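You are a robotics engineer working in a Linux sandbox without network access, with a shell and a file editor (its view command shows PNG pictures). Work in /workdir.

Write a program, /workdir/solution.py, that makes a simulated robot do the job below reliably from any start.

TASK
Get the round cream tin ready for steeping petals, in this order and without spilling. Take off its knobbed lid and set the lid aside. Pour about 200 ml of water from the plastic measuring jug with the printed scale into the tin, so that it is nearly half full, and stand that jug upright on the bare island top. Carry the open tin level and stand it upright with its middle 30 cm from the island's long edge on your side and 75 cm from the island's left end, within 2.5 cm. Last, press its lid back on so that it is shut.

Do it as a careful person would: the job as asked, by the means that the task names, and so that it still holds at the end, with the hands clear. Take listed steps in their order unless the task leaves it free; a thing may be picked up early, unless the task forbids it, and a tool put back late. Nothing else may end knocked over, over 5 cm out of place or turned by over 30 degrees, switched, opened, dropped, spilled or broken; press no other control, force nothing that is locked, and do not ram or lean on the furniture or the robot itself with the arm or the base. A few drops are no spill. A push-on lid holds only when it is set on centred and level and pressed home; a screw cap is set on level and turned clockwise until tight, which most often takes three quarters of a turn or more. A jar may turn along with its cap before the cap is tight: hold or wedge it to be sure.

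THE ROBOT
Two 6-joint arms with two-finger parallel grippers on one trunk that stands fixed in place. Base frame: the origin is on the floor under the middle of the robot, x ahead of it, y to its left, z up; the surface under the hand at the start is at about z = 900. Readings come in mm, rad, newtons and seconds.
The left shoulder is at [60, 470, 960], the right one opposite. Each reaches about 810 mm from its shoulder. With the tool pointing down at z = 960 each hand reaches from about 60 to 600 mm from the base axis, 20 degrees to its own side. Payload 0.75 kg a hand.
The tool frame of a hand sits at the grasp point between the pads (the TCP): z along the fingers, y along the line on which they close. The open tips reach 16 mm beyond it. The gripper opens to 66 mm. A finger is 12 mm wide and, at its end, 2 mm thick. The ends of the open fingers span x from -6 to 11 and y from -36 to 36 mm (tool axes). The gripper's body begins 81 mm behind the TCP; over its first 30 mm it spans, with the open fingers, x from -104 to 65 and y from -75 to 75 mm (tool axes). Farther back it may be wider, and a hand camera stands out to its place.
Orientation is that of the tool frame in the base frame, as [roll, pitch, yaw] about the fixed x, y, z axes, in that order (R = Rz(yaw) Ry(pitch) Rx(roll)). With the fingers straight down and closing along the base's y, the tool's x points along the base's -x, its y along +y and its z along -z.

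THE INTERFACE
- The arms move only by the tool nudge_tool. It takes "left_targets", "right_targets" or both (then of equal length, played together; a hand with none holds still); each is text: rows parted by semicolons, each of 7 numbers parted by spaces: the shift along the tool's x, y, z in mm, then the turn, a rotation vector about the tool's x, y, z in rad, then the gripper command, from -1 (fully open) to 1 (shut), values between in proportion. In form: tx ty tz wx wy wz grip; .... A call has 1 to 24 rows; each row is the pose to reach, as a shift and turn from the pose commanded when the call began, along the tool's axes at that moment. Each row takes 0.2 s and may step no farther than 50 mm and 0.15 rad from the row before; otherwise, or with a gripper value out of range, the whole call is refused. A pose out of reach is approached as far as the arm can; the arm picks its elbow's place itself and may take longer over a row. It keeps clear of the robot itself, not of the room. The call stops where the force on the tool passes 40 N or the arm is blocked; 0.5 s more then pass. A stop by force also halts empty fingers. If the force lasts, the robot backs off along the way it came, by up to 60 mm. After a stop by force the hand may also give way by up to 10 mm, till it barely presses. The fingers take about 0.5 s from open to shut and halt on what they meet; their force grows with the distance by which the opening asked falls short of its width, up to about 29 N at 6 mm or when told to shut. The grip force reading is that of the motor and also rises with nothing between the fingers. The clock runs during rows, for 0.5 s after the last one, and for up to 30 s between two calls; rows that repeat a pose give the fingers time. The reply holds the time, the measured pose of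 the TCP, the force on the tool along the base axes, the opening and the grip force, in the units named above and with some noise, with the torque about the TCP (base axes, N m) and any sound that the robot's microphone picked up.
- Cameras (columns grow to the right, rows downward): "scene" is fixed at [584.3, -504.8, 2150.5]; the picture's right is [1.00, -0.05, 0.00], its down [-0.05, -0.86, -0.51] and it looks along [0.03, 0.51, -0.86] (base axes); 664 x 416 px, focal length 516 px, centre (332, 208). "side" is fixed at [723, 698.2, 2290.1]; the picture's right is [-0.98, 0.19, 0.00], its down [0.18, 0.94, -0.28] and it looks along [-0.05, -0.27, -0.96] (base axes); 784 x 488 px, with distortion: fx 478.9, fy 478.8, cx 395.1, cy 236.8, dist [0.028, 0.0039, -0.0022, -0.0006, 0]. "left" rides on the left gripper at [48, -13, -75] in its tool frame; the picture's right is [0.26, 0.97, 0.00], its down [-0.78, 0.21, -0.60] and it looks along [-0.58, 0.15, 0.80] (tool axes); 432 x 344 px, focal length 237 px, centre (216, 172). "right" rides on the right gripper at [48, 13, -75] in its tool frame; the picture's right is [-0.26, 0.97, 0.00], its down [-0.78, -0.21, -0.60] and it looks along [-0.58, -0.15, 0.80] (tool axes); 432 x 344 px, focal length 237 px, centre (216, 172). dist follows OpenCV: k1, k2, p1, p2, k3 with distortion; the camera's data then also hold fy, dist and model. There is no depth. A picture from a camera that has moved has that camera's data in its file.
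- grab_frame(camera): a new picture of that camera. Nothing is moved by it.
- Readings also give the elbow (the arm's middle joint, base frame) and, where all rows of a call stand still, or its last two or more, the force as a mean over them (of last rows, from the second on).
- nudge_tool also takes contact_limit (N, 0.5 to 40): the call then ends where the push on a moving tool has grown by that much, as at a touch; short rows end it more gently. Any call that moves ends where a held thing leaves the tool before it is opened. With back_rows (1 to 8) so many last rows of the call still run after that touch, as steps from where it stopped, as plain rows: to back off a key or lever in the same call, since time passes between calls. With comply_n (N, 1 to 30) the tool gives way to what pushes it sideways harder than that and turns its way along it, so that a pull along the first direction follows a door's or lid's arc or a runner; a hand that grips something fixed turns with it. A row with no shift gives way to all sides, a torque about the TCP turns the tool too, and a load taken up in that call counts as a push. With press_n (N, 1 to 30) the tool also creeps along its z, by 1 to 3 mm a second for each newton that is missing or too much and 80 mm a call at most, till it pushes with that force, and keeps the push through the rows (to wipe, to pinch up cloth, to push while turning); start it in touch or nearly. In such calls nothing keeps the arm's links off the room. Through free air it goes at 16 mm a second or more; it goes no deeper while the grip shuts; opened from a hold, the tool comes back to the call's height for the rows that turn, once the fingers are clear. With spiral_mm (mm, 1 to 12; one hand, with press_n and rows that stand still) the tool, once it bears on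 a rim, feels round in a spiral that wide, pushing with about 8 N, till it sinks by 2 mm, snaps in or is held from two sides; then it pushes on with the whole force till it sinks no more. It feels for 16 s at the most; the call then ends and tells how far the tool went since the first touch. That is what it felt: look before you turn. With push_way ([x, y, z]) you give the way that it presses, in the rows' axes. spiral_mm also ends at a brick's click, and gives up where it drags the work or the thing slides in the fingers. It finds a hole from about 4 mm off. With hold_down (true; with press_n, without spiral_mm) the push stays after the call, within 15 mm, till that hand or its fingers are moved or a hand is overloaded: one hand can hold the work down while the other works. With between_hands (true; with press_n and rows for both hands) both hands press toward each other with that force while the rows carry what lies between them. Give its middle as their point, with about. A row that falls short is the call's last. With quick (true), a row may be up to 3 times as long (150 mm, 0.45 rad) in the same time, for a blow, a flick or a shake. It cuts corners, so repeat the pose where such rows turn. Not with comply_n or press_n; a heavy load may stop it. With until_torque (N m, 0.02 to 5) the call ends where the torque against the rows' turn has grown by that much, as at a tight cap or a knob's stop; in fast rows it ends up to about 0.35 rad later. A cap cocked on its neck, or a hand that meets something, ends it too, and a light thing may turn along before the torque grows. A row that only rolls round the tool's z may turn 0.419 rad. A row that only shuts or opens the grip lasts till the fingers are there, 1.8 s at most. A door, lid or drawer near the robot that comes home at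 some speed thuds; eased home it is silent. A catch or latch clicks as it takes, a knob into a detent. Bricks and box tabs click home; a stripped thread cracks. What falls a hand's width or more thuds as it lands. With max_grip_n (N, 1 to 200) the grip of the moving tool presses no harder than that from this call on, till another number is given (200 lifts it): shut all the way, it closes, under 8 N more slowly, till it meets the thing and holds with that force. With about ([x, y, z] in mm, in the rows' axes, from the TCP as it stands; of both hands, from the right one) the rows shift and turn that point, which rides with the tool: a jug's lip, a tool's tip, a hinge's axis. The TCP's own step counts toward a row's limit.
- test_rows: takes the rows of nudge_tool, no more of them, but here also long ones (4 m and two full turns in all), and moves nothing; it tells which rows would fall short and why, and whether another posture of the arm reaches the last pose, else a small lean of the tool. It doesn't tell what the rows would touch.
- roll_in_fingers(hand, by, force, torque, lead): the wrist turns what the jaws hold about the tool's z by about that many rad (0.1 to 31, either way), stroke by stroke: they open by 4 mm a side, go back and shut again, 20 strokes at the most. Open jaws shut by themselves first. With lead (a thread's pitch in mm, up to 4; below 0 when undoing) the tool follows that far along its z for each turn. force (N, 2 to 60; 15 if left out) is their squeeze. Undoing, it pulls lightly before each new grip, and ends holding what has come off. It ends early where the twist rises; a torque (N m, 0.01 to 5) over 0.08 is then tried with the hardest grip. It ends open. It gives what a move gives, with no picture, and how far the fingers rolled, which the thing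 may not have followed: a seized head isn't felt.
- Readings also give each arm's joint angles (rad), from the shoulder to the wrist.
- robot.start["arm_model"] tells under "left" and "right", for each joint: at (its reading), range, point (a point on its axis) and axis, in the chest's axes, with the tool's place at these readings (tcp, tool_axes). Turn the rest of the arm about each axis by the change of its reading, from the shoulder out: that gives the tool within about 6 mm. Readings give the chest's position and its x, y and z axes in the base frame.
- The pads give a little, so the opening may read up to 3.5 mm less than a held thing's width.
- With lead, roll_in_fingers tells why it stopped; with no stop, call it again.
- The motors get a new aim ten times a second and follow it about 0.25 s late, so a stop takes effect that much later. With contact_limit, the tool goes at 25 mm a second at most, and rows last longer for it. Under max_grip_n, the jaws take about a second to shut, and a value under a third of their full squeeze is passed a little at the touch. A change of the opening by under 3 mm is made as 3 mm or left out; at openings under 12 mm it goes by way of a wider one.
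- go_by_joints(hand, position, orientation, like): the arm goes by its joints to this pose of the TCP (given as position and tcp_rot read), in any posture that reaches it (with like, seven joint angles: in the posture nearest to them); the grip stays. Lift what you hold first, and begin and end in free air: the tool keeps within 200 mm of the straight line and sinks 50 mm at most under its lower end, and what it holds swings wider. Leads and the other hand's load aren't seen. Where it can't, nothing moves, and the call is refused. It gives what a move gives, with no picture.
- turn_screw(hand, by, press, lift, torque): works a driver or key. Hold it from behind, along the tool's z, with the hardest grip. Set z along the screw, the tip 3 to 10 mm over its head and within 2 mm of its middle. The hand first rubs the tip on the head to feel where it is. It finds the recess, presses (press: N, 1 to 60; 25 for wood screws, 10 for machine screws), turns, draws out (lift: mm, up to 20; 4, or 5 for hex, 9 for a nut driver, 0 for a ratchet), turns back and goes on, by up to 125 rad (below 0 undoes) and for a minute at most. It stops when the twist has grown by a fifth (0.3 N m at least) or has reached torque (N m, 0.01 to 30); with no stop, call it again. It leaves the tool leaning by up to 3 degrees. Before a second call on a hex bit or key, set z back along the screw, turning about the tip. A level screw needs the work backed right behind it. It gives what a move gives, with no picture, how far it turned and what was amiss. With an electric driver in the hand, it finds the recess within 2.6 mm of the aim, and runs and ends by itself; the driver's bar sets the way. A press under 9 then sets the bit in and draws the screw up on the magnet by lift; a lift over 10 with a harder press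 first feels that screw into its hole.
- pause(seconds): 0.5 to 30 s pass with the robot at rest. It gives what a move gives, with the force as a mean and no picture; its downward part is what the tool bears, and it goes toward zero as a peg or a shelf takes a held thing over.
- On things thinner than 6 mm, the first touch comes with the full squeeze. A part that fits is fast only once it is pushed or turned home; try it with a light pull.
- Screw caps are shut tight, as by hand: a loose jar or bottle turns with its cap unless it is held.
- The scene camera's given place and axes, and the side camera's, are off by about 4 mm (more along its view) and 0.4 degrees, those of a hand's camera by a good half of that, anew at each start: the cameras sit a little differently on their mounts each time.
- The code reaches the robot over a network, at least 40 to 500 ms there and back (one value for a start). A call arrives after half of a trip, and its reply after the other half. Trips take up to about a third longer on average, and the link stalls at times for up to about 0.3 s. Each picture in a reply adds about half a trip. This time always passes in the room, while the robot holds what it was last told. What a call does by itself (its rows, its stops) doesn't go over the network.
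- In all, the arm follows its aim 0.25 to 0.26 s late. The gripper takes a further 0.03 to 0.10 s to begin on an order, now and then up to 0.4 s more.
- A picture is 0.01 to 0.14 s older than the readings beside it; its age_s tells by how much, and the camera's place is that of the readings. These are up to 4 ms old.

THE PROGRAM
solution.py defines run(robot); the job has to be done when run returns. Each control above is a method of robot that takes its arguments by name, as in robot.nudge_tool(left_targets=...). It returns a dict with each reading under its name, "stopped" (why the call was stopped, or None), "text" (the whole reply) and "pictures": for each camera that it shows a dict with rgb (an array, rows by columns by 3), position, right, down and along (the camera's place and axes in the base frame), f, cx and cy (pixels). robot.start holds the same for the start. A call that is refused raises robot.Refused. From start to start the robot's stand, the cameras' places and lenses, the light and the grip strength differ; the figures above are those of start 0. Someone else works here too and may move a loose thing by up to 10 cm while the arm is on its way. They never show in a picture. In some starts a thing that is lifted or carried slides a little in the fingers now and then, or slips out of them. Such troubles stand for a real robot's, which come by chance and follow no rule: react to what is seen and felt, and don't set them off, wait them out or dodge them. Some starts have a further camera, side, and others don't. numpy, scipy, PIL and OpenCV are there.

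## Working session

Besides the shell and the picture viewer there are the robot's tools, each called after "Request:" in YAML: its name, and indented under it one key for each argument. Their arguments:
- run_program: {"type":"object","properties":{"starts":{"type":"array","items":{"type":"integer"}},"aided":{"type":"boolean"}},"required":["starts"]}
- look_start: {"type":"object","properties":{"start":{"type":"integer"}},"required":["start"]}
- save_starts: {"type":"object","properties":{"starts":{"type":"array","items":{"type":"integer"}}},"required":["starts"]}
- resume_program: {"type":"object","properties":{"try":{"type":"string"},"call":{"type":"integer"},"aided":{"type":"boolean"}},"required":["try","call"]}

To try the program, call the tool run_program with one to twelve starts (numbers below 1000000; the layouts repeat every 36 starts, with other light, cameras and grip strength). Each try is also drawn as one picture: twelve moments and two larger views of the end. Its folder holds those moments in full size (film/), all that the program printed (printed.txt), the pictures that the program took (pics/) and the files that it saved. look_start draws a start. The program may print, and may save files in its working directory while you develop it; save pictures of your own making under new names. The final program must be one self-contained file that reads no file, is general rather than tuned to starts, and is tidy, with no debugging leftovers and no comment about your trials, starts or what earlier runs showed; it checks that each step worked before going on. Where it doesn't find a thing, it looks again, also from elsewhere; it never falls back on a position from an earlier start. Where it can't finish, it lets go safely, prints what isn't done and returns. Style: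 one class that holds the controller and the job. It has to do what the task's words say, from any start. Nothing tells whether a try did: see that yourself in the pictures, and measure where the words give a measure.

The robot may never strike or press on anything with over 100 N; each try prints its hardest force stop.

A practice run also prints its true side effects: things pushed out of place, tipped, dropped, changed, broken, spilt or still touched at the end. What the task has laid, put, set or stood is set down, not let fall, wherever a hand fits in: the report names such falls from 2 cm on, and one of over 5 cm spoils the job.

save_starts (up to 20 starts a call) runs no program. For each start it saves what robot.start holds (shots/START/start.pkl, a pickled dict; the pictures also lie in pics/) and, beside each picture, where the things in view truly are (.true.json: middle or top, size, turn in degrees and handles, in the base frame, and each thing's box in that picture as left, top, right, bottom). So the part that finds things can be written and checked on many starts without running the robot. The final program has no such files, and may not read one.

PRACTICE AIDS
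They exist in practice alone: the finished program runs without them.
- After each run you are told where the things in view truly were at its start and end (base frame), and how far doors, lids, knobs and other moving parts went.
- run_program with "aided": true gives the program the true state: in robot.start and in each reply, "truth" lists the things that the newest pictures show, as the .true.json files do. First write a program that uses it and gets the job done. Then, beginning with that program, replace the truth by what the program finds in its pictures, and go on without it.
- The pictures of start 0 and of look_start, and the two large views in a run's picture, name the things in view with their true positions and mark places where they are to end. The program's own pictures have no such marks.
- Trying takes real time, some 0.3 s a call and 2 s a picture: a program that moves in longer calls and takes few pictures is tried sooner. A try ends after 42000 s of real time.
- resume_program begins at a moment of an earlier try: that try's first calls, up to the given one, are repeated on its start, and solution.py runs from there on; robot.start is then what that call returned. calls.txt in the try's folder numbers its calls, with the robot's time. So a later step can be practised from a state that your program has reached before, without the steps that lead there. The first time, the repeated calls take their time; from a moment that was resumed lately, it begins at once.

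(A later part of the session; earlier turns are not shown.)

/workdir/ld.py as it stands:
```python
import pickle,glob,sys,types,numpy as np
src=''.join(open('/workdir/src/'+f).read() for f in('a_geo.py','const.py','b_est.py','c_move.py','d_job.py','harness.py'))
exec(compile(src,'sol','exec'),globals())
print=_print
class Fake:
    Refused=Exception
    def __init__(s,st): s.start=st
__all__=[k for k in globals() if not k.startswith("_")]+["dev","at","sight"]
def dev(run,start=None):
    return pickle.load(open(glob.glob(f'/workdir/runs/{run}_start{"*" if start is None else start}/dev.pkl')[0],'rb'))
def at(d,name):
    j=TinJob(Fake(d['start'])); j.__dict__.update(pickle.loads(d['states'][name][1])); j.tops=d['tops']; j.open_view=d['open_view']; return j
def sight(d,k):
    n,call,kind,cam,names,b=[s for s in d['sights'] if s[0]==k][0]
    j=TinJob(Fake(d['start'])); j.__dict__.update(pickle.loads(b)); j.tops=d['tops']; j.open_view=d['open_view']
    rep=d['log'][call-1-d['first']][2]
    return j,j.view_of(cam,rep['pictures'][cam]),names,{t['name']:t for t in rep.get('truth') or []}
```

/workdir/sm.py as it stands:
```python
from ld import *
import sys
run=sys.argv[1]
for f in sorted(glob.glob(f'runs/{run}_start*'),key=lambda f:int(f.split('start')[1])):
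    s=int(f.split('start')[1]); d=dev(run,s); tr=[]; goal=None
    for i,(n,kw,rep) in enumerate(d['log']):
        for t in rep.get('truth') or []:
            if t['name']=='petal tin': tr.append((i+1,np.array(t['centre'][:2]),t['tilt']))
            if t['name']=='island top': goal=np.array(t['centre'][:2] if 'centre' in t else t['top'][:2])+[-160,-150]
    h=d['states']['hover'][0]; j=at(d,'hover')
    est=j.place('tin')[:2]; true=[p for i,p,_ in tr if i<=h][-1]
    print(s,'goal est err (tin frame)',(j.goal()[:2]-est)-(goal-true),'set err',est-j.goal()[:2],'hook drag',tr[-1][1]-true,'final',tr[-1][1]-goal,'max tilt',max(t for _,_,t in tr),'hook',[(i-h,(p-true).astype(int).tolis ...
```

```bash
cd /workdir && for s in 12 13 14 15 16 17 18 19 20 21; do echo == $s; grep -E "TIN|JUG|!!|trouble" runs/018_start$s/log.txt | cut -c1-110 | sed 's/^  //'; done
```

```text
== 12
!! call 36 nudge_tool None ['heard: pop']
JUG 329 ml level 43.75 step 0.049
TIN 0 ml level 21.75 step 0.005 tipped -0.0 spout [   0.8 -149.5  144. ]
TIN 0 ml level 31.25 step 0.003 tipped 6.7 spout [  11.1 -140.3  178. ]
TIN 0 ml level 25.25 step 0.004 tipped 39.9 spout [  5.3 -30.5 125.3]
TIN 0 ml level 26.25 step 0.007 tipped 53.6 spout [  2.6 -19.2 105.7]
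TIN 0 ml level 11.25 step 0.035 tipped 63.6 spout [  4.1 -15.1 100. ]
TIN 116 ml level 19.25 step 0.042 tipped 67.2 spout [  3.2 -15.3  97.9]
TIN 195 ml level 30.75 step 0.046 tipped 70.4 spout [  2.8 -13.8  99.4]
JUG 164 ml level 22.75 step 0.044
TIN 191 ml level 30.25 step 0.048 tipped -0.0 spout [   0.6 -147.   144. ]
!! call 142 nudge_tool stopped in row 12 (left hand): the force on the tool passed its limit at 40 N (the re
!! call 143 go_by_joints None ['heard: pop']
!! call 144 nudge_tool None ['heard: snap']
== 13
!! call 29 nudge_tool None ['heard: pop']
JUG 313 ml level 42.25 step 0.055
TIN 0 ml level 11.25 step 0.005 tipped -0.0 spout [   3.5 -149.6  144. ]
TIN 0 ml level 11.75 step 0.006 tipped 6.2 spout [  11.9 -147.3  173.3]
TIN 0 ml level 11.25 step 0.006 tipped 40.9 spout [  7.2 -32.5 123.4]
TIN 0 ml level 11.25 step 0.006 tipped 54.9 spout [  3.4 -19.  104.9]
TIN 64 ml level 11.75 step 0.037 tipped 64.4 spout [  4.1 -14.9  98.6]
TIN 122 ml level 20.25 step 0.049 tipped 67.8 spout [  4.3 -15.   98.9]
TIN 164 ml level 26.25 step 0.047 tipped 70.8 spout [  2.9 -14.5  98.4]
TIN 219 ml level 34.25 step 0.049 tipped 73.2 spout [  4.  -15.9  98.8]
JUG 111 ml level 16.25 step 0.051
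TIN 212 ml level 33.25 step 0.053 tipped -0.0 spout [   1.4 -146.3  144. ]
!! call 138 nudge_tool stopped in row 11 (left hand): the force on the tool passed its limit at 40 N (the re
!! call 140 nudge_tool None ['heard: snap']
== 14
!! call 28 nudge_tool None ['heard: pop']
JUG 329 ml level 43.75 step 0.042
TIN 0 ml level 12.75 step 0.008 tipped 0.0 spout [  -0.1 -149.8  144. ]
TIN 0 ml level 12.25 step 0.007 tipped 5.1 spout [  10.  -144.4  176.6]
TIN 0 ml level 17.75 step 0.005 tipped 40.2 spout [ -2.9 -33.9 124.2]
TIN 0 ml level 24.25 step 0.007 tipped 54.1 spout [ -2.6 -20.  103. ]
TIN 0 ml level 11.75 step 0.020 tipped 63.5 spout [ -0.3 -15.4  99.6]
TIN 112 ml level 18.75 step 0.037 tipped 66.8 spout [ -0.3 -15.3  97.1]
TIN 0 ml level 29.75 step 0.031 tipped 70.9 spout [ -0.7 -15.5  98.1]
TIN 233 ml level 36.25 step 0.046 tipped 75.4 spout [  1.5 -15.3  98.6]
JUG 96 ml level 14.25 step 0.035
TIN 240 ml level 37.25 step 0.042 tipped -0.0 spout [   2.3 -148.3  144. ]
!! call 135 nudge_tool stopped in row 12 (left hand): the force on the tool passed its limit at 40 N (the re
== 15
!! call 31 nudge_tool None ['heard: pop']
JUG 321 ml level 42.75 step 0.064
TIN 0 ml level 11.25 step 0.003 tipped -0.0 spout [  -0.2 -146.3  144. ]
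TIN 0 ml level 24.25 step 0.007 tipped 6.6 spout [   5.2 -142.4  167.1]
TIN 0 ml level 11.25 step 0.005 tipped 40.6 spout [  8.  -33.3 124.8]
TIN 0 ml level 23.25 step 0.004 tipped 54.6 spout [  6.1 -20.5 105.1]
TIN 0 ml level 11.25 step 0.029 tipped 63.5 spout [  2.4 -15.4 100.2]
TIN 105 ml level 17.75 step 0.047 tipped 66.9 spout [  1.8 -16.1  97.7]
TIN 174 ml level 27.75 step 0.048 tipped 70.3 spout [  1.8 -15.   97.4]
TIN 188 ml level 29.75 step 0.054 tipped 71.4 spout [  4.  -14.8  99.7]
TIN 209 ml level 32.75 step 0.057 tipped 72.5 spout [  4.8 -15.2  97.4]
JUG 111 ml level 16.25 step 0.051
TIN 212 ml level 33.25 step 0.051 tipped 0.0 spout [   0.8 -145.2  144. ]
!! call 144 nudge_tool None ['heard: snap']
== 16
!! call 32 nudge_tool None ['heard: pop']
JUG 321 ml level 43.25 step 0.055
TIN 0 ml level 22.75 step 0.006 tipped -0.0 spout [  -2.4 -148.9  144. ]
TIN 0 ml level 35.75 step 0.004 tipped 5.9 spout [   7.1 -140.9  178.9]
TIN 0 ml level 20.75 step 0.005 tipped 40.5 spout [  6.1 -31.9 123. ]
TIN 0 ml level 30.25 step 0.006 tipped 54.5 spout [  3.3 -19.  103.7]
TIN 0 ml level 12.75 step 0.029 tipped 63.8 spout [  3.4 -15.1 100.2]
TIN 0 ml level 19.25 step 0.032 tipped 67.2 spout [  3.1 -15.5  98.9]
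TIN 181 ml level 28.75 step 0.039 tipped 71.0 spout [  2.  -14.1  98.8]
TIN 205 ml level 32.25 step 0.042 tipped 72.2 spout [  5.3 -15.7  97.5]
JUG 126 ml level 18.25 step 0.044
TIN 202 ml level 31.75 step 0.044 tipped 0.0 spout [  -1.2 -147.8  144. ]
!! call 140 nudge_tool None ['heard: snap']
== 17
!! call 30 nudge_tool None ['heard: pop']
JUG 321 ml level 42.75 step 0.049
TIN 0 ml level 25.25 step 0.005 tipped 0.0 spout [  -1.3 -150.6  144. ]
TIN 0 ml level 24.75 step 0.004 tipped 5.8 spout [   9.5 -143.3  176.9]
TIN 0 ml level 23.75 step 0.005 tipped 40.3 spout [ -1.3 -33.4 124.6]
TIN 0 ml level 23.75 step 0.006 tipped 54.3 spout [ -1.2 -20.4 102.4]
TIN 0 ml level 11.25 step 0.034 tipped 63.5 spout [ -0.6 -15.7  99.3]
TIN 119 ml level 19.75 step 0.045 tipped 66.9 spout [ -0.1 -15.8  97.5]
TIN 164 ml level 26.25 step 0.040 tipped 70.6 spout [ -1.1 -14.6  97.4]
TIN 202 ml level 31.75 step 0.045 tipped 72.8 spout [ -0.1 -15.3  98.2]
JUG 133 ml level 19.25 step 0.043
TIN 209 ml level 32.75 step 0.051 tipped -0.0 spout [  -6.2 -147.7  144. ]
!! call 155 nudge_tool None ['heard: snap']
== 18
!! call 30 nudge_tool None ['heard: pop']
JUG 321 ml level 42.75 step 0.060
TIN 0 ml level 23.25 step 0.003 tipped -0.0 spout [   3.2 -149.4  144. ]
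TIN 0 ml level 12.25 step 0.004 tipped 5.4 spout [  10.  -146.1  176.6]
TIN 0 ml level 12.75 step 0.003 tipped 40.8 spout [  5.9 -34.  122.6]
TIN 0 ml level 35.25 step 0.005 tipped 54.0 spout [  4.1 -15.2 105.8]
TIN 0 ml level 11.25 step 0.020 tipped 63.8 spout [  4.5 -14.1  98.5]
TIN 122 ml level 20.25 step 0.036 tipped 67.2 spout [  4.1 -15.3  97.3]
TIN 154 ml level 24.75 step 0.040 tipped 70.5 spout [  4.  -15.4  99. ]
TIN 195 ml level 30.75 step 0.043 tipped 72.9 spout [  2.8 -14.1  99.6]
JUG 126 ml level 18.25 step 0.054
TIN 212 ml level 33.25 step 0.048 tipped 0.0 spout [   4.1 -143.   144. ]
!! call 138 nudge_tool stopped in row 11 (left hand): the force on the tool passed its limit at 40 N (the re
== 19
!! call 30 nudge_tool None ['heard: pop']
JUG 321 ml level 43.25 step 0.060
TIN 0 ml level 25.75 step 0.006 tipped -0.0 spout [  -0.8 -150.9  144. ]
TIN 0 ml level 20.75 step 0.004 tipped 4.8 spout [   4.3 -139.3  182.8]
TIN 0 ml level 63.25 step 0.008 tipped 40.6 spout [  6.7 -31.4 123.7]
TIN 0 ml level 24.25 step 0.006 tipped 54.2 spout [ -7.3 -22.8 105.9]
TIN 0 ml level 11.25 step 0.034 tipped 63.7 spout [  2.4 -17.   98.1]
TIN 116 ml level 19.25 step 0.041 tipped 66.8 spout [  2.1 -14.8  98.5]
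TIN 174 ml level 27.75 step 0.051 tipped 71.0 spout [  1.7 -14.9  96.7]
TIN 195 ml level 30.75 step 0.051 tipped 72.5 spout [  3.4 -15.4  97.4]
JUG 126 ml level 18.25 step 0.051
TIN 205 ml level 32.25 step 0.057 tipped -0.0 spout [   2.3 -146.1  144. ]
!! call 139 nudge_tool None ['heard: snap']
== 20
!! call 27 nudge_tool None ['heard: pop']
JUG 321 ml level 43.25 step 0.044
TIN 0 ml level 24.25 step 0.004 tipped -0.0 spout [   3.  -148.3  144. ]
TIN 0 ml level 26.25 step 0.004 tipped 5.2 spout [  10.9 -140.2  181.4]
TIN 0 ml level 24.75 step 0.005 tipped 40.5 spout [ -0.5 -33.1 123. ]
TIN 0 ml level 27.25 step 0.005 tipped 54.2 spout [ -1.1 -18.  104.2]
TIN 0 ml level 11.25 step 0.025 tipped 63.7 spout [  0.4 -17.2  99.3]
TIN 0 ml level 16.75 step 0.029 tipped 66.7 spout [  0.2 -15.3  99.2]
TIN 0 ml level 29.25 step 0.033 tipped 70.7 spout [ -0.3 -16.1  98.1]
TIN 0 ml level 34.25 step 0.035 tipped 75.9 spout [  0.6 -16.3  97.4]
TIN 309 ml level 47.25 step 0.037 tipped 94.9 spout [ -0.6 -16.8  99.8]
JUG 608 ml level 77.25 step 0.015
TIN 312 ml level 47.75 step 0.038 tipped 0.0 spout [   6.1 -144.8  144. ]
!! call 138 nudge_tool stopped in row 12 (left hand): the force on the tool passed its limit at 40 N (the re
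== 21
!! call 30 nudge_tool None ['heard: pop']
JUG 321 ml level 43.25 step 0.076
TIN 0 ml level 38.75 step 0.004 tipped 0.0 spout [  -0.9 -152.1  144. ]
TIN 0 ml level 11.25 step 0.004 tipped 5.1 spout [   5.2 -139.7  183.7]
TIN 0 ml level 64.75 step 0.004 tipped 40.4 spout [  8.2 -32.2 125.7]
TIN 0 ml level 35.25 step 0.005 tipped 54.3 spout [  2.9 -18.7 103.7]
TIN 0 ml level 11.25 step 0.013 tipped 62.9 spout [ -8.4 -17.3 102.2]
TIN 0 ml level 15.75 step 0.034 tipped 66.2 spout [  2.5 -15.3  97.3]
TIN 147 ml level 23.75 step 0.038 tipped 69.6 spout [  3.1 -14.9  98.1]
TIN 185 ml level 29.25 step 0.041 tipped 72.5 spout [  3.3 -14.9  97.6]
TIN 212 ml level 33.25 step 0.042 tipped 73.5 spout [  5.3 -16.5  98.6]
JUG 118 ml level 16.75 step 0.060
TIN 216 ml level 33.75 step 0.043 tipped 0.0 spout [  -1.9 -149.4  144. ]
!! call 140 nudge_tool None ['heard: snap']
```

```bash
cd /workdir && python3 sm.py 018 2>&1 | cut -c1-220; for s in 12 13 14 18 20; do grep -B2 -A2 "passed its limit" runs/018_start$s/log.txt | cut -c1-130; echo; done
```

```text
12 goal est err (tin frame) [1.1 1.5] set err [1.9 0.5] hook drag [ 2. -2.] final [5. 0.] max tilt 1 hook [(1, [0, 0]), (2, [0, 0]), (3, [2, -3]), (4, [2, -3]), (5, [2, -3]), (6, [2, -2])]
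13 goal est err (tin frame) [-1.2  0.3] set err [-1.8 -2.3] hook drag [ 1. -2.] final [-2. -4.] max tilt 2 hook [(1, [0, 0]), (2, [0, 0]), (3, [3, -3]), (4, [3, -3]), (5, [2, -3]), (6, [2, -3])]
14 goal est err (tin frame) [-0.6 -4.6] set err [0.6 0.6] hook drag [ 2. -1.] final [ 2. -5.] max tilt 3 hook [(1, [0, 0]), (2, [0, 0]), (3, [2, -1]), (4, [2, -1]), (5, [4, -1]), (6, [2, 0])]
15 goal est err (tin frame) [-3.9 -9.4] set err [ 0.9 -1.6] hook drag [ 4. -2.] final [  1. -13.] max tilt 1 hook [(1, [0, 0]), (2, [0, 0]), (3, [2, -1]), (4, [2, -2]), (5, [4, -3]), (6, [4, -2])]
16 goal est err (tin frame) [-3.4 -0.5] set err [ 0.4 -0.5] hook drag [ 4. -2.] final [ 1. -3.] max tilt 1 hook [(1, [0, 0]), (2, [0, 0]), (3, [2, 0]), (4, [2, 0]), (5, [4, -2]), (6, [4, -2])]
17 goal est err (tin frame) [ 1.9 -1.5] set err [-0.9 -2.5] hook drag [ 5. -1.] final [ 6. -5.] max tilt 10 hook [(1, [0, 0]), (2, [0, 0]), (3, [3, -1]), (4, [3, -1]), (5, [5, -2]), (6, [5, -1])]
18 goal est err (tin frame) [-3.7  0.4] set err [2.7 2.6] hook drag [ 3. -1.] final [2. 2.] max tilt 2 hook [(1, [0, 0]), (2, [0, 0]), (3, [7, -3]), (4, [7, -3]), (5, [5, -2]), (6, [3, -2])]
19 goal est err (tin frame) [ 2.6 -0.7] set err [0.4 0.7] hook drag [ 5. -1.] final [ 8. -1.] max tilt 2 hook [(1, [0, 0]), (2, [0, 0]), (3, [3, -1]), (4, [3, -1]), (5, [4, -1]), (6, [5, -1])]
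20 goal est err (tin frame) [ 0.3 -3.4] set err [ 9.7 -0.6] hook drag [-3. -1.] final [ 7. -5.] max tilt 5 hook [(1, [0, 0]), (2, [0, 0]), (3, [0, 0]), (4, [0, 0]), (5, [1, -1]), (6, [-1, 1])]
21 goal est err (tin frame) [-0.7 -6.2] set err [1.7 1.2] hook drag [5. 0.] final [ 6. -5.] max tilt 1 hook [(1, [0, 0]), (2, [0, 0]), (3, [3, 0]), (4, [3, 0]), (5, [4, 0]), (6, [5, 0])]
c140 left [ 549.2  201.2 1016.7] err [-0.9 -1.3 -0.1] 0.1deg F [-16.5   8.8  -5.7] w 19.7
c141 left [ 549.5  200.3 1010.5] err [-0.5 -2.2  2.7] 0.5deg F [ 4.  -3.7  9.1] w 19.7
  !! call 142 nudge_tool stopped in row 12 (left hand): the force on the tool passed its limit at 40 N (the readings are from afte
  !! call 143 go_by_joints None ['heard: pop']
  !! call 144 nudge_tool None ['heard: snap']

c136 left [ 541.7  196.2 1016.3] err [-0.4 -0.3 -0.3] 0.4deg F [-16.5   9.3  -6.2] w 19.7
c137 left [ 542.   195.7 1010.9] err [-0.1 -0.8  3.3] 0.6deg F [-3.1  2.6  5.6] w 19.7
  !! call 138 nudge_tool stopped in row 11 (left hand): the force on the tool passed its limit at 40 N (the readings are from afte
  !! call 140 nudge_tool None ['heard: snap']
c140 fingers left 50 -> 49.6

c133 left [ 545.1   96.5 1016.6] err [ 0.3  0.4 -0.3] 0.2deg F [-18.2  14.2  -7. ] w 20.0
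c134 left [ 546.5   96.2 1010.2] err [1.8 0.1 2.3] 0.9deg F [-4.7  1.7  3.9] w 20.0
  !! call 135 nudge_tool stopped in row 12 (left hand): the force on the tool passed its limit at 40 N (the readings are from afte
c137 fingers left 50 -> 49.9
c138 left [ 512.8  123.4 1069. ] err [ 0.9  0.2 -1. ] 0.2deg F [ 0.   0.5 -9. ] w 49.9

c136 left [ 554.7  205.4 1025.2] err [0.3 0.2 7.1] 0.8deg F [-17.5   7.4  -4. ] w 19.7
c137 left [ 555.   205.6 1012. ] err [0.6 0.4 2.9] 0.6deg F [ 3.1 -1.2  9.1] w 19.7
  !! call 138 nudge_tool stopped in row 11 (left hand): the force on the tool passed its limit at 40 N (the readings are from afte
c140 fingers left 50 -> 49.9
c141 left [ 524.6  222.5 1069.9] err [ 1.1  1.1 -0.1] 0.1deg F [ 1.3 -0.6 -8.4] w 49.9

c136 left [ 557.7   99.1 1018.4] err [0.2 0.9 1.8] 0.1deg F [-16.5  14.1  -6.6] w 19.6
c137 left [ 558.1   97.8 1011. ] err [ 0.6 -0.4  3.3] 0.5deg F [ 2.5 -0.4  7.9] w 19.4
  !! call 138 nudge_tool stopped in row 12 (left hand): the force on the tool passed its limit at 40 N (the readings are from afte
c140 fingers left 50 -> 49.9
c141 left [ 523.7  126.5 1073.5] err [-1.5  0.1  3.5] 0.6deg F [ 0.5  0.  -8.4] w 50.4
```

```bash
cd /workdir && python3 - <<'E'
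from ld import *
for run,ss in (('018',(12,13,14,15,16,17,18,19,20,21)),('016',(5,7,10,11))):
  for s in ss:
    d=dev(run,s); h=d['states']['hover'][0]; print('==',s)
    for i,(n,kw,rep) in enumerate(d['log']):
        if h+3<=i<=h+9 and n!='grab_frame':
            t={x['name']:x for x in rep.get('truth') or []}
            lid=t.get('lid'); tin=t.get('petal tin')
            print(' ',i+1-h,n[:5],'P' if 'press_n' in kw else ' ',np.array(rep['left_force']),rep['left_width'],'STOP' if rep['stopped'] else '',[l[7:] for l in rep['text'].split('\n') if 'heard' in l],lid and tin and (np.array(lid['centre'])-tin['centre'],lid['tilt']))
E
```

```text
== 12
  4 nudge   [-16.5   8.8  -5.7] 19.7  [] (array([ 1.,  0., 55.]), 1)
  5 nudge   [ 4.  -3.7  9.1] 19.7  [] (array([ 1.,  0., 49.]), 1)
  6 nudge P [-10.1   4.9  -4.6] 19.7 STOP ['snap'] (array([-1.,  0., 48.]), 1)
  7 go_by   [-4.3  2.   2.8] 19.7  ['pop'] (array([-1.,  0., 49.]), 1)
  8 nudge   [-3.5 -0.7  4.3] 49.6  ['snap'] (array([ 0.,  0., 48.]), 0)
  9 nudge   [ 3.8 -1.9 -7.1] 49.6  [] (array([ 0.,  0., 48.]), 0)
== 13
  4 nudge   [-16.5   9.3  -6.2] 19.7  [] (array([-1.,  0., 54.]), 1)
  5 nudge   [-3.1  2.6  5.6] 19.7  [] (array([ 0.,  0., 49.]), 0)
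  6 nudge P [-10.2   6.2  -3.8] 19.7 STOP [] (array([-1.,  1., 49.]), 1)
  7 go_by   [0.1 0.8 5.7] 19.7  [] (array([ 0.,  1., 49.]), 1)
  8 nudge   [-3.5 -0.8  4.5] 49.6  ['snap'] (array([ 0.,  0., 48.]), 0)
  9 nudge   [ 0.9 -0.6 -8.1] 49.8  [] (array([ 0.,  0., 48.]), 0)
== 14
  4 nudge   [-18.2  14.2  -7. ] 20.0  [] (array([ 1.,  0., 54.]), 1)
  5 nudge   [-4.7  1.7  3.9] 20.0  [] (array([ 1.,  0., 47.]), 0)
  6 nudge P [-8.9  5.7 -3.3] 20.0 STOP ['snap'] (array([-1.,  2., 47.]), 3)
  7 go_by   [-1.   1.1  5.7] 20.0  [] (array([-1.,  2., 48.]), 3)
  8 nudge   [-3.   0.9 -0.5] 49.9  [] (array([ 0.,  0., 48.]), 0)
  9 nudge   [ 0.   0.5 -9. ] 49.9  [] (array([ 0.,  0., 48.]), 0)
== 15
  4 nudge   [-17.   10.4  -6.8] 19.8  [] (array([ 1.,  0., 53.]), 1)
  5 nudge   [ 4.1 -2.2 11.7] 19.8  ['snap'] (array([ 0.,  0., 48.]), 1)
  6 nudge   [-3.1  0.8  4.6] 49.8  [] (array([ 0.,  0., 48.]), 0)
  7 nudge   [-0.1 -0.3 -8.8] 49.8  [] (array([ 0.,  0., 48.]), 0)
  9 nudge   [ 9.9 -5.9  8.5] 49.8  [] (array([ 0.,  0., 48.]), 0)
  10 nudge   [ 7.5 -4.4  5.5] 49.8  [] (array([ 0.,  0., 48.]), 0)
== 16
  4 nudge   [-18.5  11.1  -6.8] 19.8  [] (array([ 1.,  0., 55.]), 2)
  5 nudge   [ 6.5 -4.3 10.8] 19.8  ['snap'] (array([ 0.,  0., 48.]), 1)
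  6 nudge   [-2.3  0.9 -0.9] 49.8  [] (array([ 0.,  0., 48.]), 0)
  7 nudge   [-1.   0.5 -9.8] 49.8  [] (array([ 0.,  0., 48.]), 0)
  9 nudge   [ 8.9 -3.3  4.9] 49.8  [] (array([ 0.,  0., 48.]), 0)
  10 nudge   [ 5.9 -2.2  2.7] 49.8  [] (array([ 0.,  0., 48.]), 0)
== 17
  4 nudge   [-18.5  13.2  -6.9] 19.8  [] (array([ 1.,  0., 53.]), 1)
  5 nudge   [ 4.6 -3.8 10.9] 19.8  ['snap'] (array([ 0.,  1., 48.]), 1)
  6 nudge   [-2.8  0.4  4.7] 49.7  [] (array([ 0.,  0., 48.]), 0)
  7 nudge   [ 1.1 -0.4 -8.2] 49.9  [] (array([ 0.,  0., 48.]), 0)
  9 nudge   [ 9.  -6.8  6.5] 49.9  [] (array([ 0.,  0., 48.]), 0)
  10 nudge   [ 7.8 -4.5  4.8] 49.9  [] (array([ 0.,  0., 48.]), 0)
== 18
  4 nudge   [-17.5   7.4  -4. ] 19.7  [] (array([-3.,  1., 62.]), 1)
  5 nudge   [ 3.1 -1.2  9.1] 19.7  [] (array([-1.,  0., 49.]), 1)
  6 nudge P [-3.4  1.2 -2.4] 19.7 STOP ['snap'] (array([-1.,  1., 47.]), 3)
  7 go_by   [-0.9  0.5  5.6] 19.7  [] (array([-1.,  1., 47.]), 3)
  8 nudge   [ 0.5 -1.5  4. ] 49.9  [] (array([ 0.,  0., 48.]), 0)
  9 nudge   [ 1.3 -0.6 -8.4] 49.9  [] (array([ 0.,  0., 48.]), 0)
== 19
  4 nudge   [-17.    8.6  -5. ] 19.8  [] (array([ 1.,  0., 55.]), 1)
  5 nudge   [ 8.5 -5.2 13.9] 19.8  ['snap'] (array([ 0.,  0., 48.]), 1)
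  6 nudge   [ 0.7 -1.2  1.5] 49.8  [] (array([ 0.,  0., 48.]), 0)
  7 nudge   [-0.2 -0.5 -7.6] 49.8  [] (array([ 0.,  0., 48.]), 0)
  9 nudge   [ 9.9 -6.2  8.2] 49.8  [] (array([ 0.,  0., 48.]), 0)
  10 nudge   [ 8.6 -3.2  5.5] 49.8  [] (array([ 0.,  0., 48.]), 0)
== 20
  4 nudge   [-16.5  14.1  -6.6] 19.6  [] (array([ 2., -1., 57.]), 3)
  5 nudge   [ 2.5 -0.4  7.9] 19.4  [] (array([ 1., -1., 49.]), 2)
  6 nudge P [ 0.3 -0.4  0.4] 19.4 STOP ['snap'] (array([ 0.,  0., 48.]), 0)
  7 go_by   [-1.4  1.8  6.5] 19.4  [] (array([ 0.,  0., 48.]), 0)
  8 nudge   [0.1 1.9 6.6] 49.9  [] (array([ 0.,  0., 48.]), 0)
  9 nudge   [ 0.5  0.  -8.4] 50.4  [] (array([ 0.,  0., 48.]), 0)
== 21
  4 nudge   [-17.1   8.7  -4.8] 19.8  [] (array([ 1.,  0., 55.]), 0)
  5 nudge   [-12.2   6.    1.1] 19.8  ['snap'] (array([ 0.,  0., 48.]), 0)
  6 nudge   [-11.2   4.1   0.6] 49.6  [] (array([ 0.,  0., 48.]), 0)
  7 nudge   [-0.6  0.  -8.8] 49.8  [] (array([ 0.,  0., 48.]), 0)
  9 nudge   [12.8 -5.   9. ] 49.8  [] (array([ 0.,  0., 48.]), 0)
  10 nudge   [ 9.2 -3.3  5.1] 49.8  [] (array([ 0.,  0., 48.]), 0)
== 5
  4 nudge   [-17.3  12.9  -7.3] 19.9  [] (array([ 0.,  1., 54.]), 1)
  5 nudge   [ 5.8 -3.5 10.3] 19.9  ['snap'] (array([ 0.,  0., 48.]), 1)
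  6 nudge P [ 6.9 -2.8 29.2] 19.6  [] (array([ 0.,  0., 48.]), 0)
  7 go_by   [ 0.6 -0.9  9.2] 19.6  [] (array([ 0.,  0., 48.]), 0)
  8 nudge   [-0.2 -1.1  7.4] 49.3  [] (array([ 0.,  0., 48.]), 0)
  9 nudge   [ 2.  -1.5 -8.1] 49.7  [] (array([ 0.,  0., 48.]), 0)
== 7
  4 nudge   [-16.5  11.   -6.7] 19.7  [] (array([-1., -1., 55.]), 0)
  5 nudge   [ 4.1 -1.3  8.7] 19.7  [] (array([ 0., -1., 49.]), 0)
  6 nudge P [ 6.2 -1.7 32.2] 19.7  ['snap'] (array([ 0.,  0., 48.]), 0)
  7 go_by   [-3.4  2.4  7.9] 19.7  [] (array([ 0.,  0., 48.]), 0)
  8 nudge   [-4.3  0.4  5.7] 49.4  [] (array([ 0.,  0., 48.]), 0)
  9 nudge   [ 2.4 -2.  -8.4] 49.7  [] (array([ 0.,  0., 48.]), 0)
== 10
  4 nudge   [-18.    8.9  -8.1] 20.1  [] (array([ 0.,  1., 55.]), 1)
  5 nudge   [ 3.1 -3.5  8.3] 20.1  [] (array([ 0.,  0., 49.]), 1)
  6 nudge P [ 6.  -5.  33.4] 20.1  ['snap'] (array([ 0.,  0., 48.]), 0)
  7 go_by   [-3.   2.   7.2] 20.1  [] (array([ 0.,  0., 48.]), 0)
  8 nudge   [-4.5  1.6 -3.2] 49.6  [] (array([ 0.,  0., 48.]), 0)
  9 nudge   [-2.4  2.  -9.9] 50.0  [] (array([ 0.,  0., 48.]), 0)
== 11
  4 nudge   [-18.   13.8  -6.9] 19.8  [] (array([ 1.,  0., 54.]), 1)
  5 nudge   [-6.8  4.8  3.5] 19.8  [] (array([ 1.,  0., 49.]), 1)
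  6 nudge P [ 6.5 -3.3 31. ] 19.8  ['snap'] (array([ 0.,  0., 48.]), 0)
  7 go_by   [-10.1   5.7   0.7] 19.8  [] (array([ 0.,  0., 48.]), 0)
  8 nudge   [-1.9 -0.2  5.7] 49.8  [] (array([ 0.,  0., 48.]), 0)
  9 nudge   [-0.6 -1.1 -8.7] 49.8  [] (array([ 0.,  0., 48.]), 0)
```

```bash
cd /workdir && sed -n '/== carry_tin/,/== shut_tin/p' runs/018_start17/log.txt | cut -c1-140; for s in 12 15 21; do sed -n '/== survey/,/== take_off/p' runs/018_start$s/log.txt | cut -c1-140; done
```

```text
== carry_tin call 92 t=182.2
c94 left [ 410.2   35.3 1032.4] err [-0.4  0.6 -0.3] 0.1deg F [ 10.5 -12.3   2.7] w 65.8
  #42 c95 fit left ok q=0.96 shown=0.49 tin [403.3 -31.2 940. ] tilt 0.0 ERR [-7.7 -1.2  0. ] tilt 0
c96 left [427.4  14.9 996.2] err [0.3 0.6 0. ] 0.1deg F [-11.4  13.8  -1.8] w 32.8
  #43 c97 fit left ok q=0.97 shown=0.34 tin [403.4 -31.1 940. ] tilt 0.0 ERR [-7.6 -1.1  0. ] tilt 0
c98 left [440.8  -1.2 968.2] err [0.8 0.3 0.3] 0.1deg F [-11.8  14.7  -0.8] w 32.8
c99 fingers left 0 -> 6.2
c100 left [440.2  -2.6 998. ] err [ 0.4  1.3 -2.9] 0.5deg F [  1.2  -2.1 -13.1] w 6.4
  #44 c101 fit left ok q=0.91 shown=0.16 tin [403.7 -27.5 968.2] tilt 0.9 ERR [-6.3 -2.5 -0.8] tilt 0
c102 left [509.2  60.9 991.5] err [-0.4 -0.2 -2.5] 0.5deg F [-16.5  14.7  -9.4] w 4.6
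  #45 c103 fit left NO q=0.53 shown=0.14 tin [474.8  34.  962.3] tilt 0.2 ERR [-11.2   6.    0.3] tilt 10
  #46 c103 fit left ok q=0.87 shown=0.14 tin [469.6  33.8 962. ] tilt 3.6 ERR [-16.4   5.8   0. ] tilt 10
c104 left [581.7 125.2 993.6] err [-0.7 -0.1 -0.9] 0.2deg F [-23.1  13.8  -9.3] w 4.6
  #47 c105 fit left ok q=0.90 shown=0.13 tin [544.4  94.4 963.7] tilt 0.4 ERR [-17.6   3.4  -0.3] tilt 6
c106 left [582.6 125.7 977.4] err [-0.1  1.  -4.3] 0.7deg F [ 3.6 -1.5  3.4] w 4.6
c107 left [585.9 128.  970. ] err [3.1 3.3 4.4] 0.8deg F [15.3 -7.1 12.2] w 4.8
c108 fingers left 33 -> 32.8
c109 left [ 560.5  142.6 1070.4] err [-0.2  0.3  0.4] 0.4deg F [-20.   12.4  -9.9] w 32.8
c110 left [ 488.6  159.4 1075.6] err [-0.4 -0.2 -2.1] 0.3deg F [ 20.8 -10.4   5.4] w 65.8
  #48 c111 fit left ok q=0.89 shown=0.99 tin [557.2  89.2 940. ] tilt 0.0 ERR [-7.8 -2.8  0. ] tilt 0
c112 left [ 541.3  154.4 1032.1] err [-0.3 -1.2  0.9] 0.1deg F [ 17.9 -10.8   4.4] w 65.8
  #49 c113 fit left ok q=0.93 shown=0.49 tin [556.9  89.4 940. ] tilt 0.0 ERR [-8.1 -2.6  0. ] tilt 0
c114 left [565.3 139.1 997.8] err [ 0.8 -1.6  2. ] 0.5deg F [-15.    8.6  -0.9] w 32.8
c115 left [564.6 139.6 994. ] err [ 0.  -1.1 -1.8] 0.1deg F [ 3.5 -2.5  6.1] w 32.8
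  #50 c116 fit left ok q=0.93 shown=0.36 tin [556.9  89.6 940. ] tilt 0.0 ERR [-8.1 -2.4  0. ] tilt 0
c117 left [583.3 129.5 968.1] err [ 0.8  0.4 -0.1] 0.2deg F [-17.2   9.9  -1.5] w 32.8
c118 fingers left 0 -> 6.4
c119 left [584.1 128.5 999.1] err [ 0.3  1.  -1.3] 0.5deg F [  2.3  -0.2 -12.4] w 6.4
  #51 c120 fit left ok q=0.90 shown=0.15 tin [558.1  93.2 968.2] tilt 0.8 ERR [-4.9 -3.8 -2.8] tilt 0
c121 left [579.7 128.7 992.1] err [-0.3  0.6 -2.3] 0.4deg F [ 24.2 -14.8  -2.1] w 6.4
  #52 c122 fit left ok q=0.88 shown=0.16 tin [550.9  94.4 961. ] tilt 0.7 ERR [-5.1 -3.6 -3. ] tilt 1
c123 left [572.6 127.7 994.6] err [-0.4 -0.4 -0.4] 0.4deg F [ 23.8 -15.3  -1.6] w 6.4
  #53 c124 fit left ok q=0.90 shown=0.16 tin [544.3  94.1 963.3] tilt 0.3 ERR [-4.7 -3.9 -3.7] tilt 1
c125 left [572.7 127.8 977.4] err [-0.3 -0.5 -4.6] 0.4deg F [ 2.5 -1.4  2.7] w 6.4
c126 left [574.7 126.5 966.6] err [ 1.7 -1.7  0.6] 0.3deg F [11.  -6.2 10.7] w 6.4
c127 fingers left 33 -> 33.4
c128 left [ 546.   148.4 1074.8] err [0.  0.7 4.8] 0.4deg F [-0.3  0.  -8.6] w 33.4
c129 left [ 487.   156.  1076.8] err [-0.   0.2 -0.8] 0.2deg F [-17.6   8.6  -8.2] w 66.0
  #54 c130 fit left ok q=0.83 shown=0.99 tin [545.4  91.3 940. ] tilt 0.0 ERR [-5.6 -4.7  0. ] tilt 0
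== shut_tin call 129 t=242.3
== survey call 0 t=0.0
  #1 c3 search side ok q=0.98 shown=0.99 tin [411.9  71.  940. ] tilt 0.0 ERR [1.9 1.  0. ] tilt 0
  #2 c4 search side ok q=0.86 shown=0.99 jug [ 413.2 -162.4  972.5] tilt 0.0 yaw 90 ERR [3.2 2.6 0.5] tilt 0
c5 left [ 359.7  155.2 1083.5] err [ 0.3 -0.3 -1.1] 0.2deg F [ 1.2 -0.6  6. ] w 66.0
  #3 c6 fit left ok q=0.98 shown=0.95 tin [406.4  74.7 940. ] tilt 0.0 ERR [-3.6  4.7  0. ] tilt 0
c7 left [ 315.3   87.6 1090. ] err [-0.5  0.2  0.2] 0.2deg F [-5.4 14.5 -7.9] w 66.0
  #4 c8 fit left ok q=0.98 shown=0.99 tin [407.2  75.2 940. ] tilt 0.0 ERR [-2.8  5.2  0. ] tilt 0
c10 left [ 432.5  179.9 1076.6] err [ 1.1 -0.7 -0.1] 0.1deg F [-18.    4.7  -6.5] w 66.0
  #5 c11 fit left ok q=0.97 shown=0.99 tin [407.4  76.3 940. ] tilt 0.0 ERR [-2.6  6.3  0. ] tilt 0
c12 left [ 326.9  255.7 1187.8] err [ 0.7 -0.3 -0.8] 0.3deg F [ 4.7 -2.3 -2.9] w 66.0
c15 left [ 385.6  537.7 1188.4] err [-0.3 -0.3 -0.3] 0.4deg F [6.9 1.8 3.4] w 66.0
c18 left [ 320.7  761.  1185.3] err [-1.1  0.2 -0.3] 0.2deg F [7.4 3.8 3.8] w 66.0
  #6 c19 fit left ok q=0.95 shown=0.48 
c22 left [ 280.4  872.8 1103.3] err [ 0.4 -0.  -2.6] 0.6deg F [ 0.9 -0.7  4. ] w 66.0
  #7 c23 fit left ok q=0.98 shown=0.29 
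c27 left [ 251.2  159.8 1107.3] err [ 0.1 -0.1 -0.4] 0.2deg F [-3.3 11.1 -6.4] w 66.0
  #8 c28 fit left ok q=0.97 shown=0.10 
  ISLAND (np.float64(17.36594587377825), np.float64(-236.0), np.float64(0.0), np.float64(13.962221106137445), np.float64(956.0))
  corner [238.5 952.6 900. ] 0.8575770149163274 goal [549.7 207.1 900. ]
== take_off_lid call 27 t=83.4
== survey call 0 t=0.0
  #1 c3 search side ok q=0.95 shown=0.99 tin [407.3  67.5 940. ] tilt 0.0 ERR [-2.7 -2.5  0. ] tilt 0
  #2 c4 search side ok q=0.81 shown=0.99 jug [ 406.5 -166.8  972.5] tilt 0.0 yaw 89 ERR [-3.5 -1.8  0.5] tilt 0
c5 left [ 355.   153.7 1085. ] err [1.1 0.5 0.2] 0.1deg F [ 12.1 -10.3   5.7] w 66.0
  #3 c6 fit left ok q=0.97 shown=0.99 tin [406.2  65.2 940. ] tilt 0.0 ERR [-3.8 -4.8  0. ] tilt 0
c7 left [ 315.7   80.3 1088.9] err [ 1.2  1.  -1.1] 0.3deg F [ -6.9  15.2 -10.7] w 66.0
  #4 c8 fit left ok q=0.98 shown=0.99 tin [408.9  65.  940. ] tilt 0.0 ERR [-1.1 -5.   0. ] tilt 0
c9 left [ 431.1  176.  1074. ] err [-0.3  0.5  0.3] 0.1deg F [-15.5   3.5  -3.3] w 66.0
  #5 c10 fit left ok q=0.97 shown=0.99 tin [409.9  64.6 940. ] tilt 0.0 ERR [-0.1 -5.4  0. ] tilt 0
c11 left [ 329.7  244.1 1189.4] err [ 1.2 -0.9 -0. ] 0.3deg F [ 1.3  0.  -8.6] w 66.0
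c14 left [ 393.7  523.2 1189.8] err [-1.1 -0.6  0.2] 0.4deg F [11.2  4.6  8.4] w 66.0
c17 left [ 330.8  751.3 1187.4] err [-1.7  0.6  0.7] 0.4deg F [8.9 3.8 6.6] w 66.0
  #6 c18 fit left ok q=0.92 shown=0.65 
c19 left [ 294.9  858.8 1110.7] err [1.2 0.6 3.6] 0.5deg F [2.2 0.3 6.4] w 66.0
  #7 c20 fit left ok q=0.95 shown=0.48 
c22 left [ 243.6  217.1 1111.1] err [-0.1  1.2 -0.3] 0.0deg F [ 9.  -8.3  2.4] w 66.0
  #8 c23 fit left ok q=0.90 shown=0.12 
  ISLAND (np.float64(21.332591784871735), np.float64(-252.0), np.float64(-0.008726646259971648), np.float64(15.080797707511318), np.float64(
  corner [258.  938.8 900. ] -0.8407743674436924 goal [546.9 184.5 900. ]
== take_off_lid call 22 t=52.0
== survey call 0 t=0.0
  #1 c3 search side ok q=0.98 shown=0.78 tin [403.4  75.5 940. ] tilt 0.0 ERR [-6.6  5.5  0. ] tilt 0
  #2 c4 search side ok q=0.83 shown=0.93 jug [ 406.2 -147.7  972.5] tilt 0.0 yaw 90 ERR [-3.8 17.3  0.5] tilt 0
c5 left [ 352.1  169.8 1083. ] err [ 0.9 -0.4 -1.3] 0.1deg F [13.4 -9.8  5.9] w 66.0
  #3 c6 fit left ok q=0.92 shown=0.95 tin [413.1  83.7 940. ] tilt 0.0 ERR [ 3.1 13.7  0. ] tilt 0
c7 left [ 321.7   94.3 1089.2] err [ 0.7 -0.3 -0.1] 0.2deg F [-7.9 14.8 -9.6] w 66.0
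  #4 c8 fit left ok q=0.97 shown=0.99 tin [415.7  81.7 940. ] tilt 0.0 ERR [ 5.7 11.7  0. ] tilt 0
c9 left [ 433.9  192.9 1074.5] err [-0.6  0.5  1. ] 0.3deg F [-16.9   3.4  -4.4] w 66.0
  #5 c10 fit left ok q=0.95 shown=0.99 tin [417.4  79.5 940. ] tilt 0.0 ERR [7.4 9.5 0. ] tilt 0
c11 left [ 334.3  258.4 1188.9] err [ 0.3 -0.3  0.1] 0.4deg F [ 6.2 -2.6 -2.4] w 66.0
c13 left [ 391.5  516.3 1188.6] err [ 0.7  0.4 -1.2] 0.3deg F [17.6  5.1 14.3] w 66.0
  #6 c14 fit left ok q=0.93 shown=0.37 
c16 left [ 273.1  868.5 1104.7] err [-0.7 -1.  -1.2] 0.1deg F [ 8.4 13.9  7.1] w 66.0
  #7 c17 fit left ok q=0.90 shown=0.41 
c21 left [ 265.8  155.8 1109.2] err [0.7 0.  1.1] 0.3deg F [-2.4  7.7 -2.5] w 66.0
  #8 c22 fit left ok q=0.93 shown=0.12 
  ISLAND (np.float64(30.318947040519102), np.float64(-256.0), np.float64(0.008726646259971648), np.float64(14.328634602088206), np.float64(9
  corner [248.  948.4 900. ] 0.6550473877757884 goal [556.5 201.9 900. ]
== take_off_lid call 21 t=57.7
```

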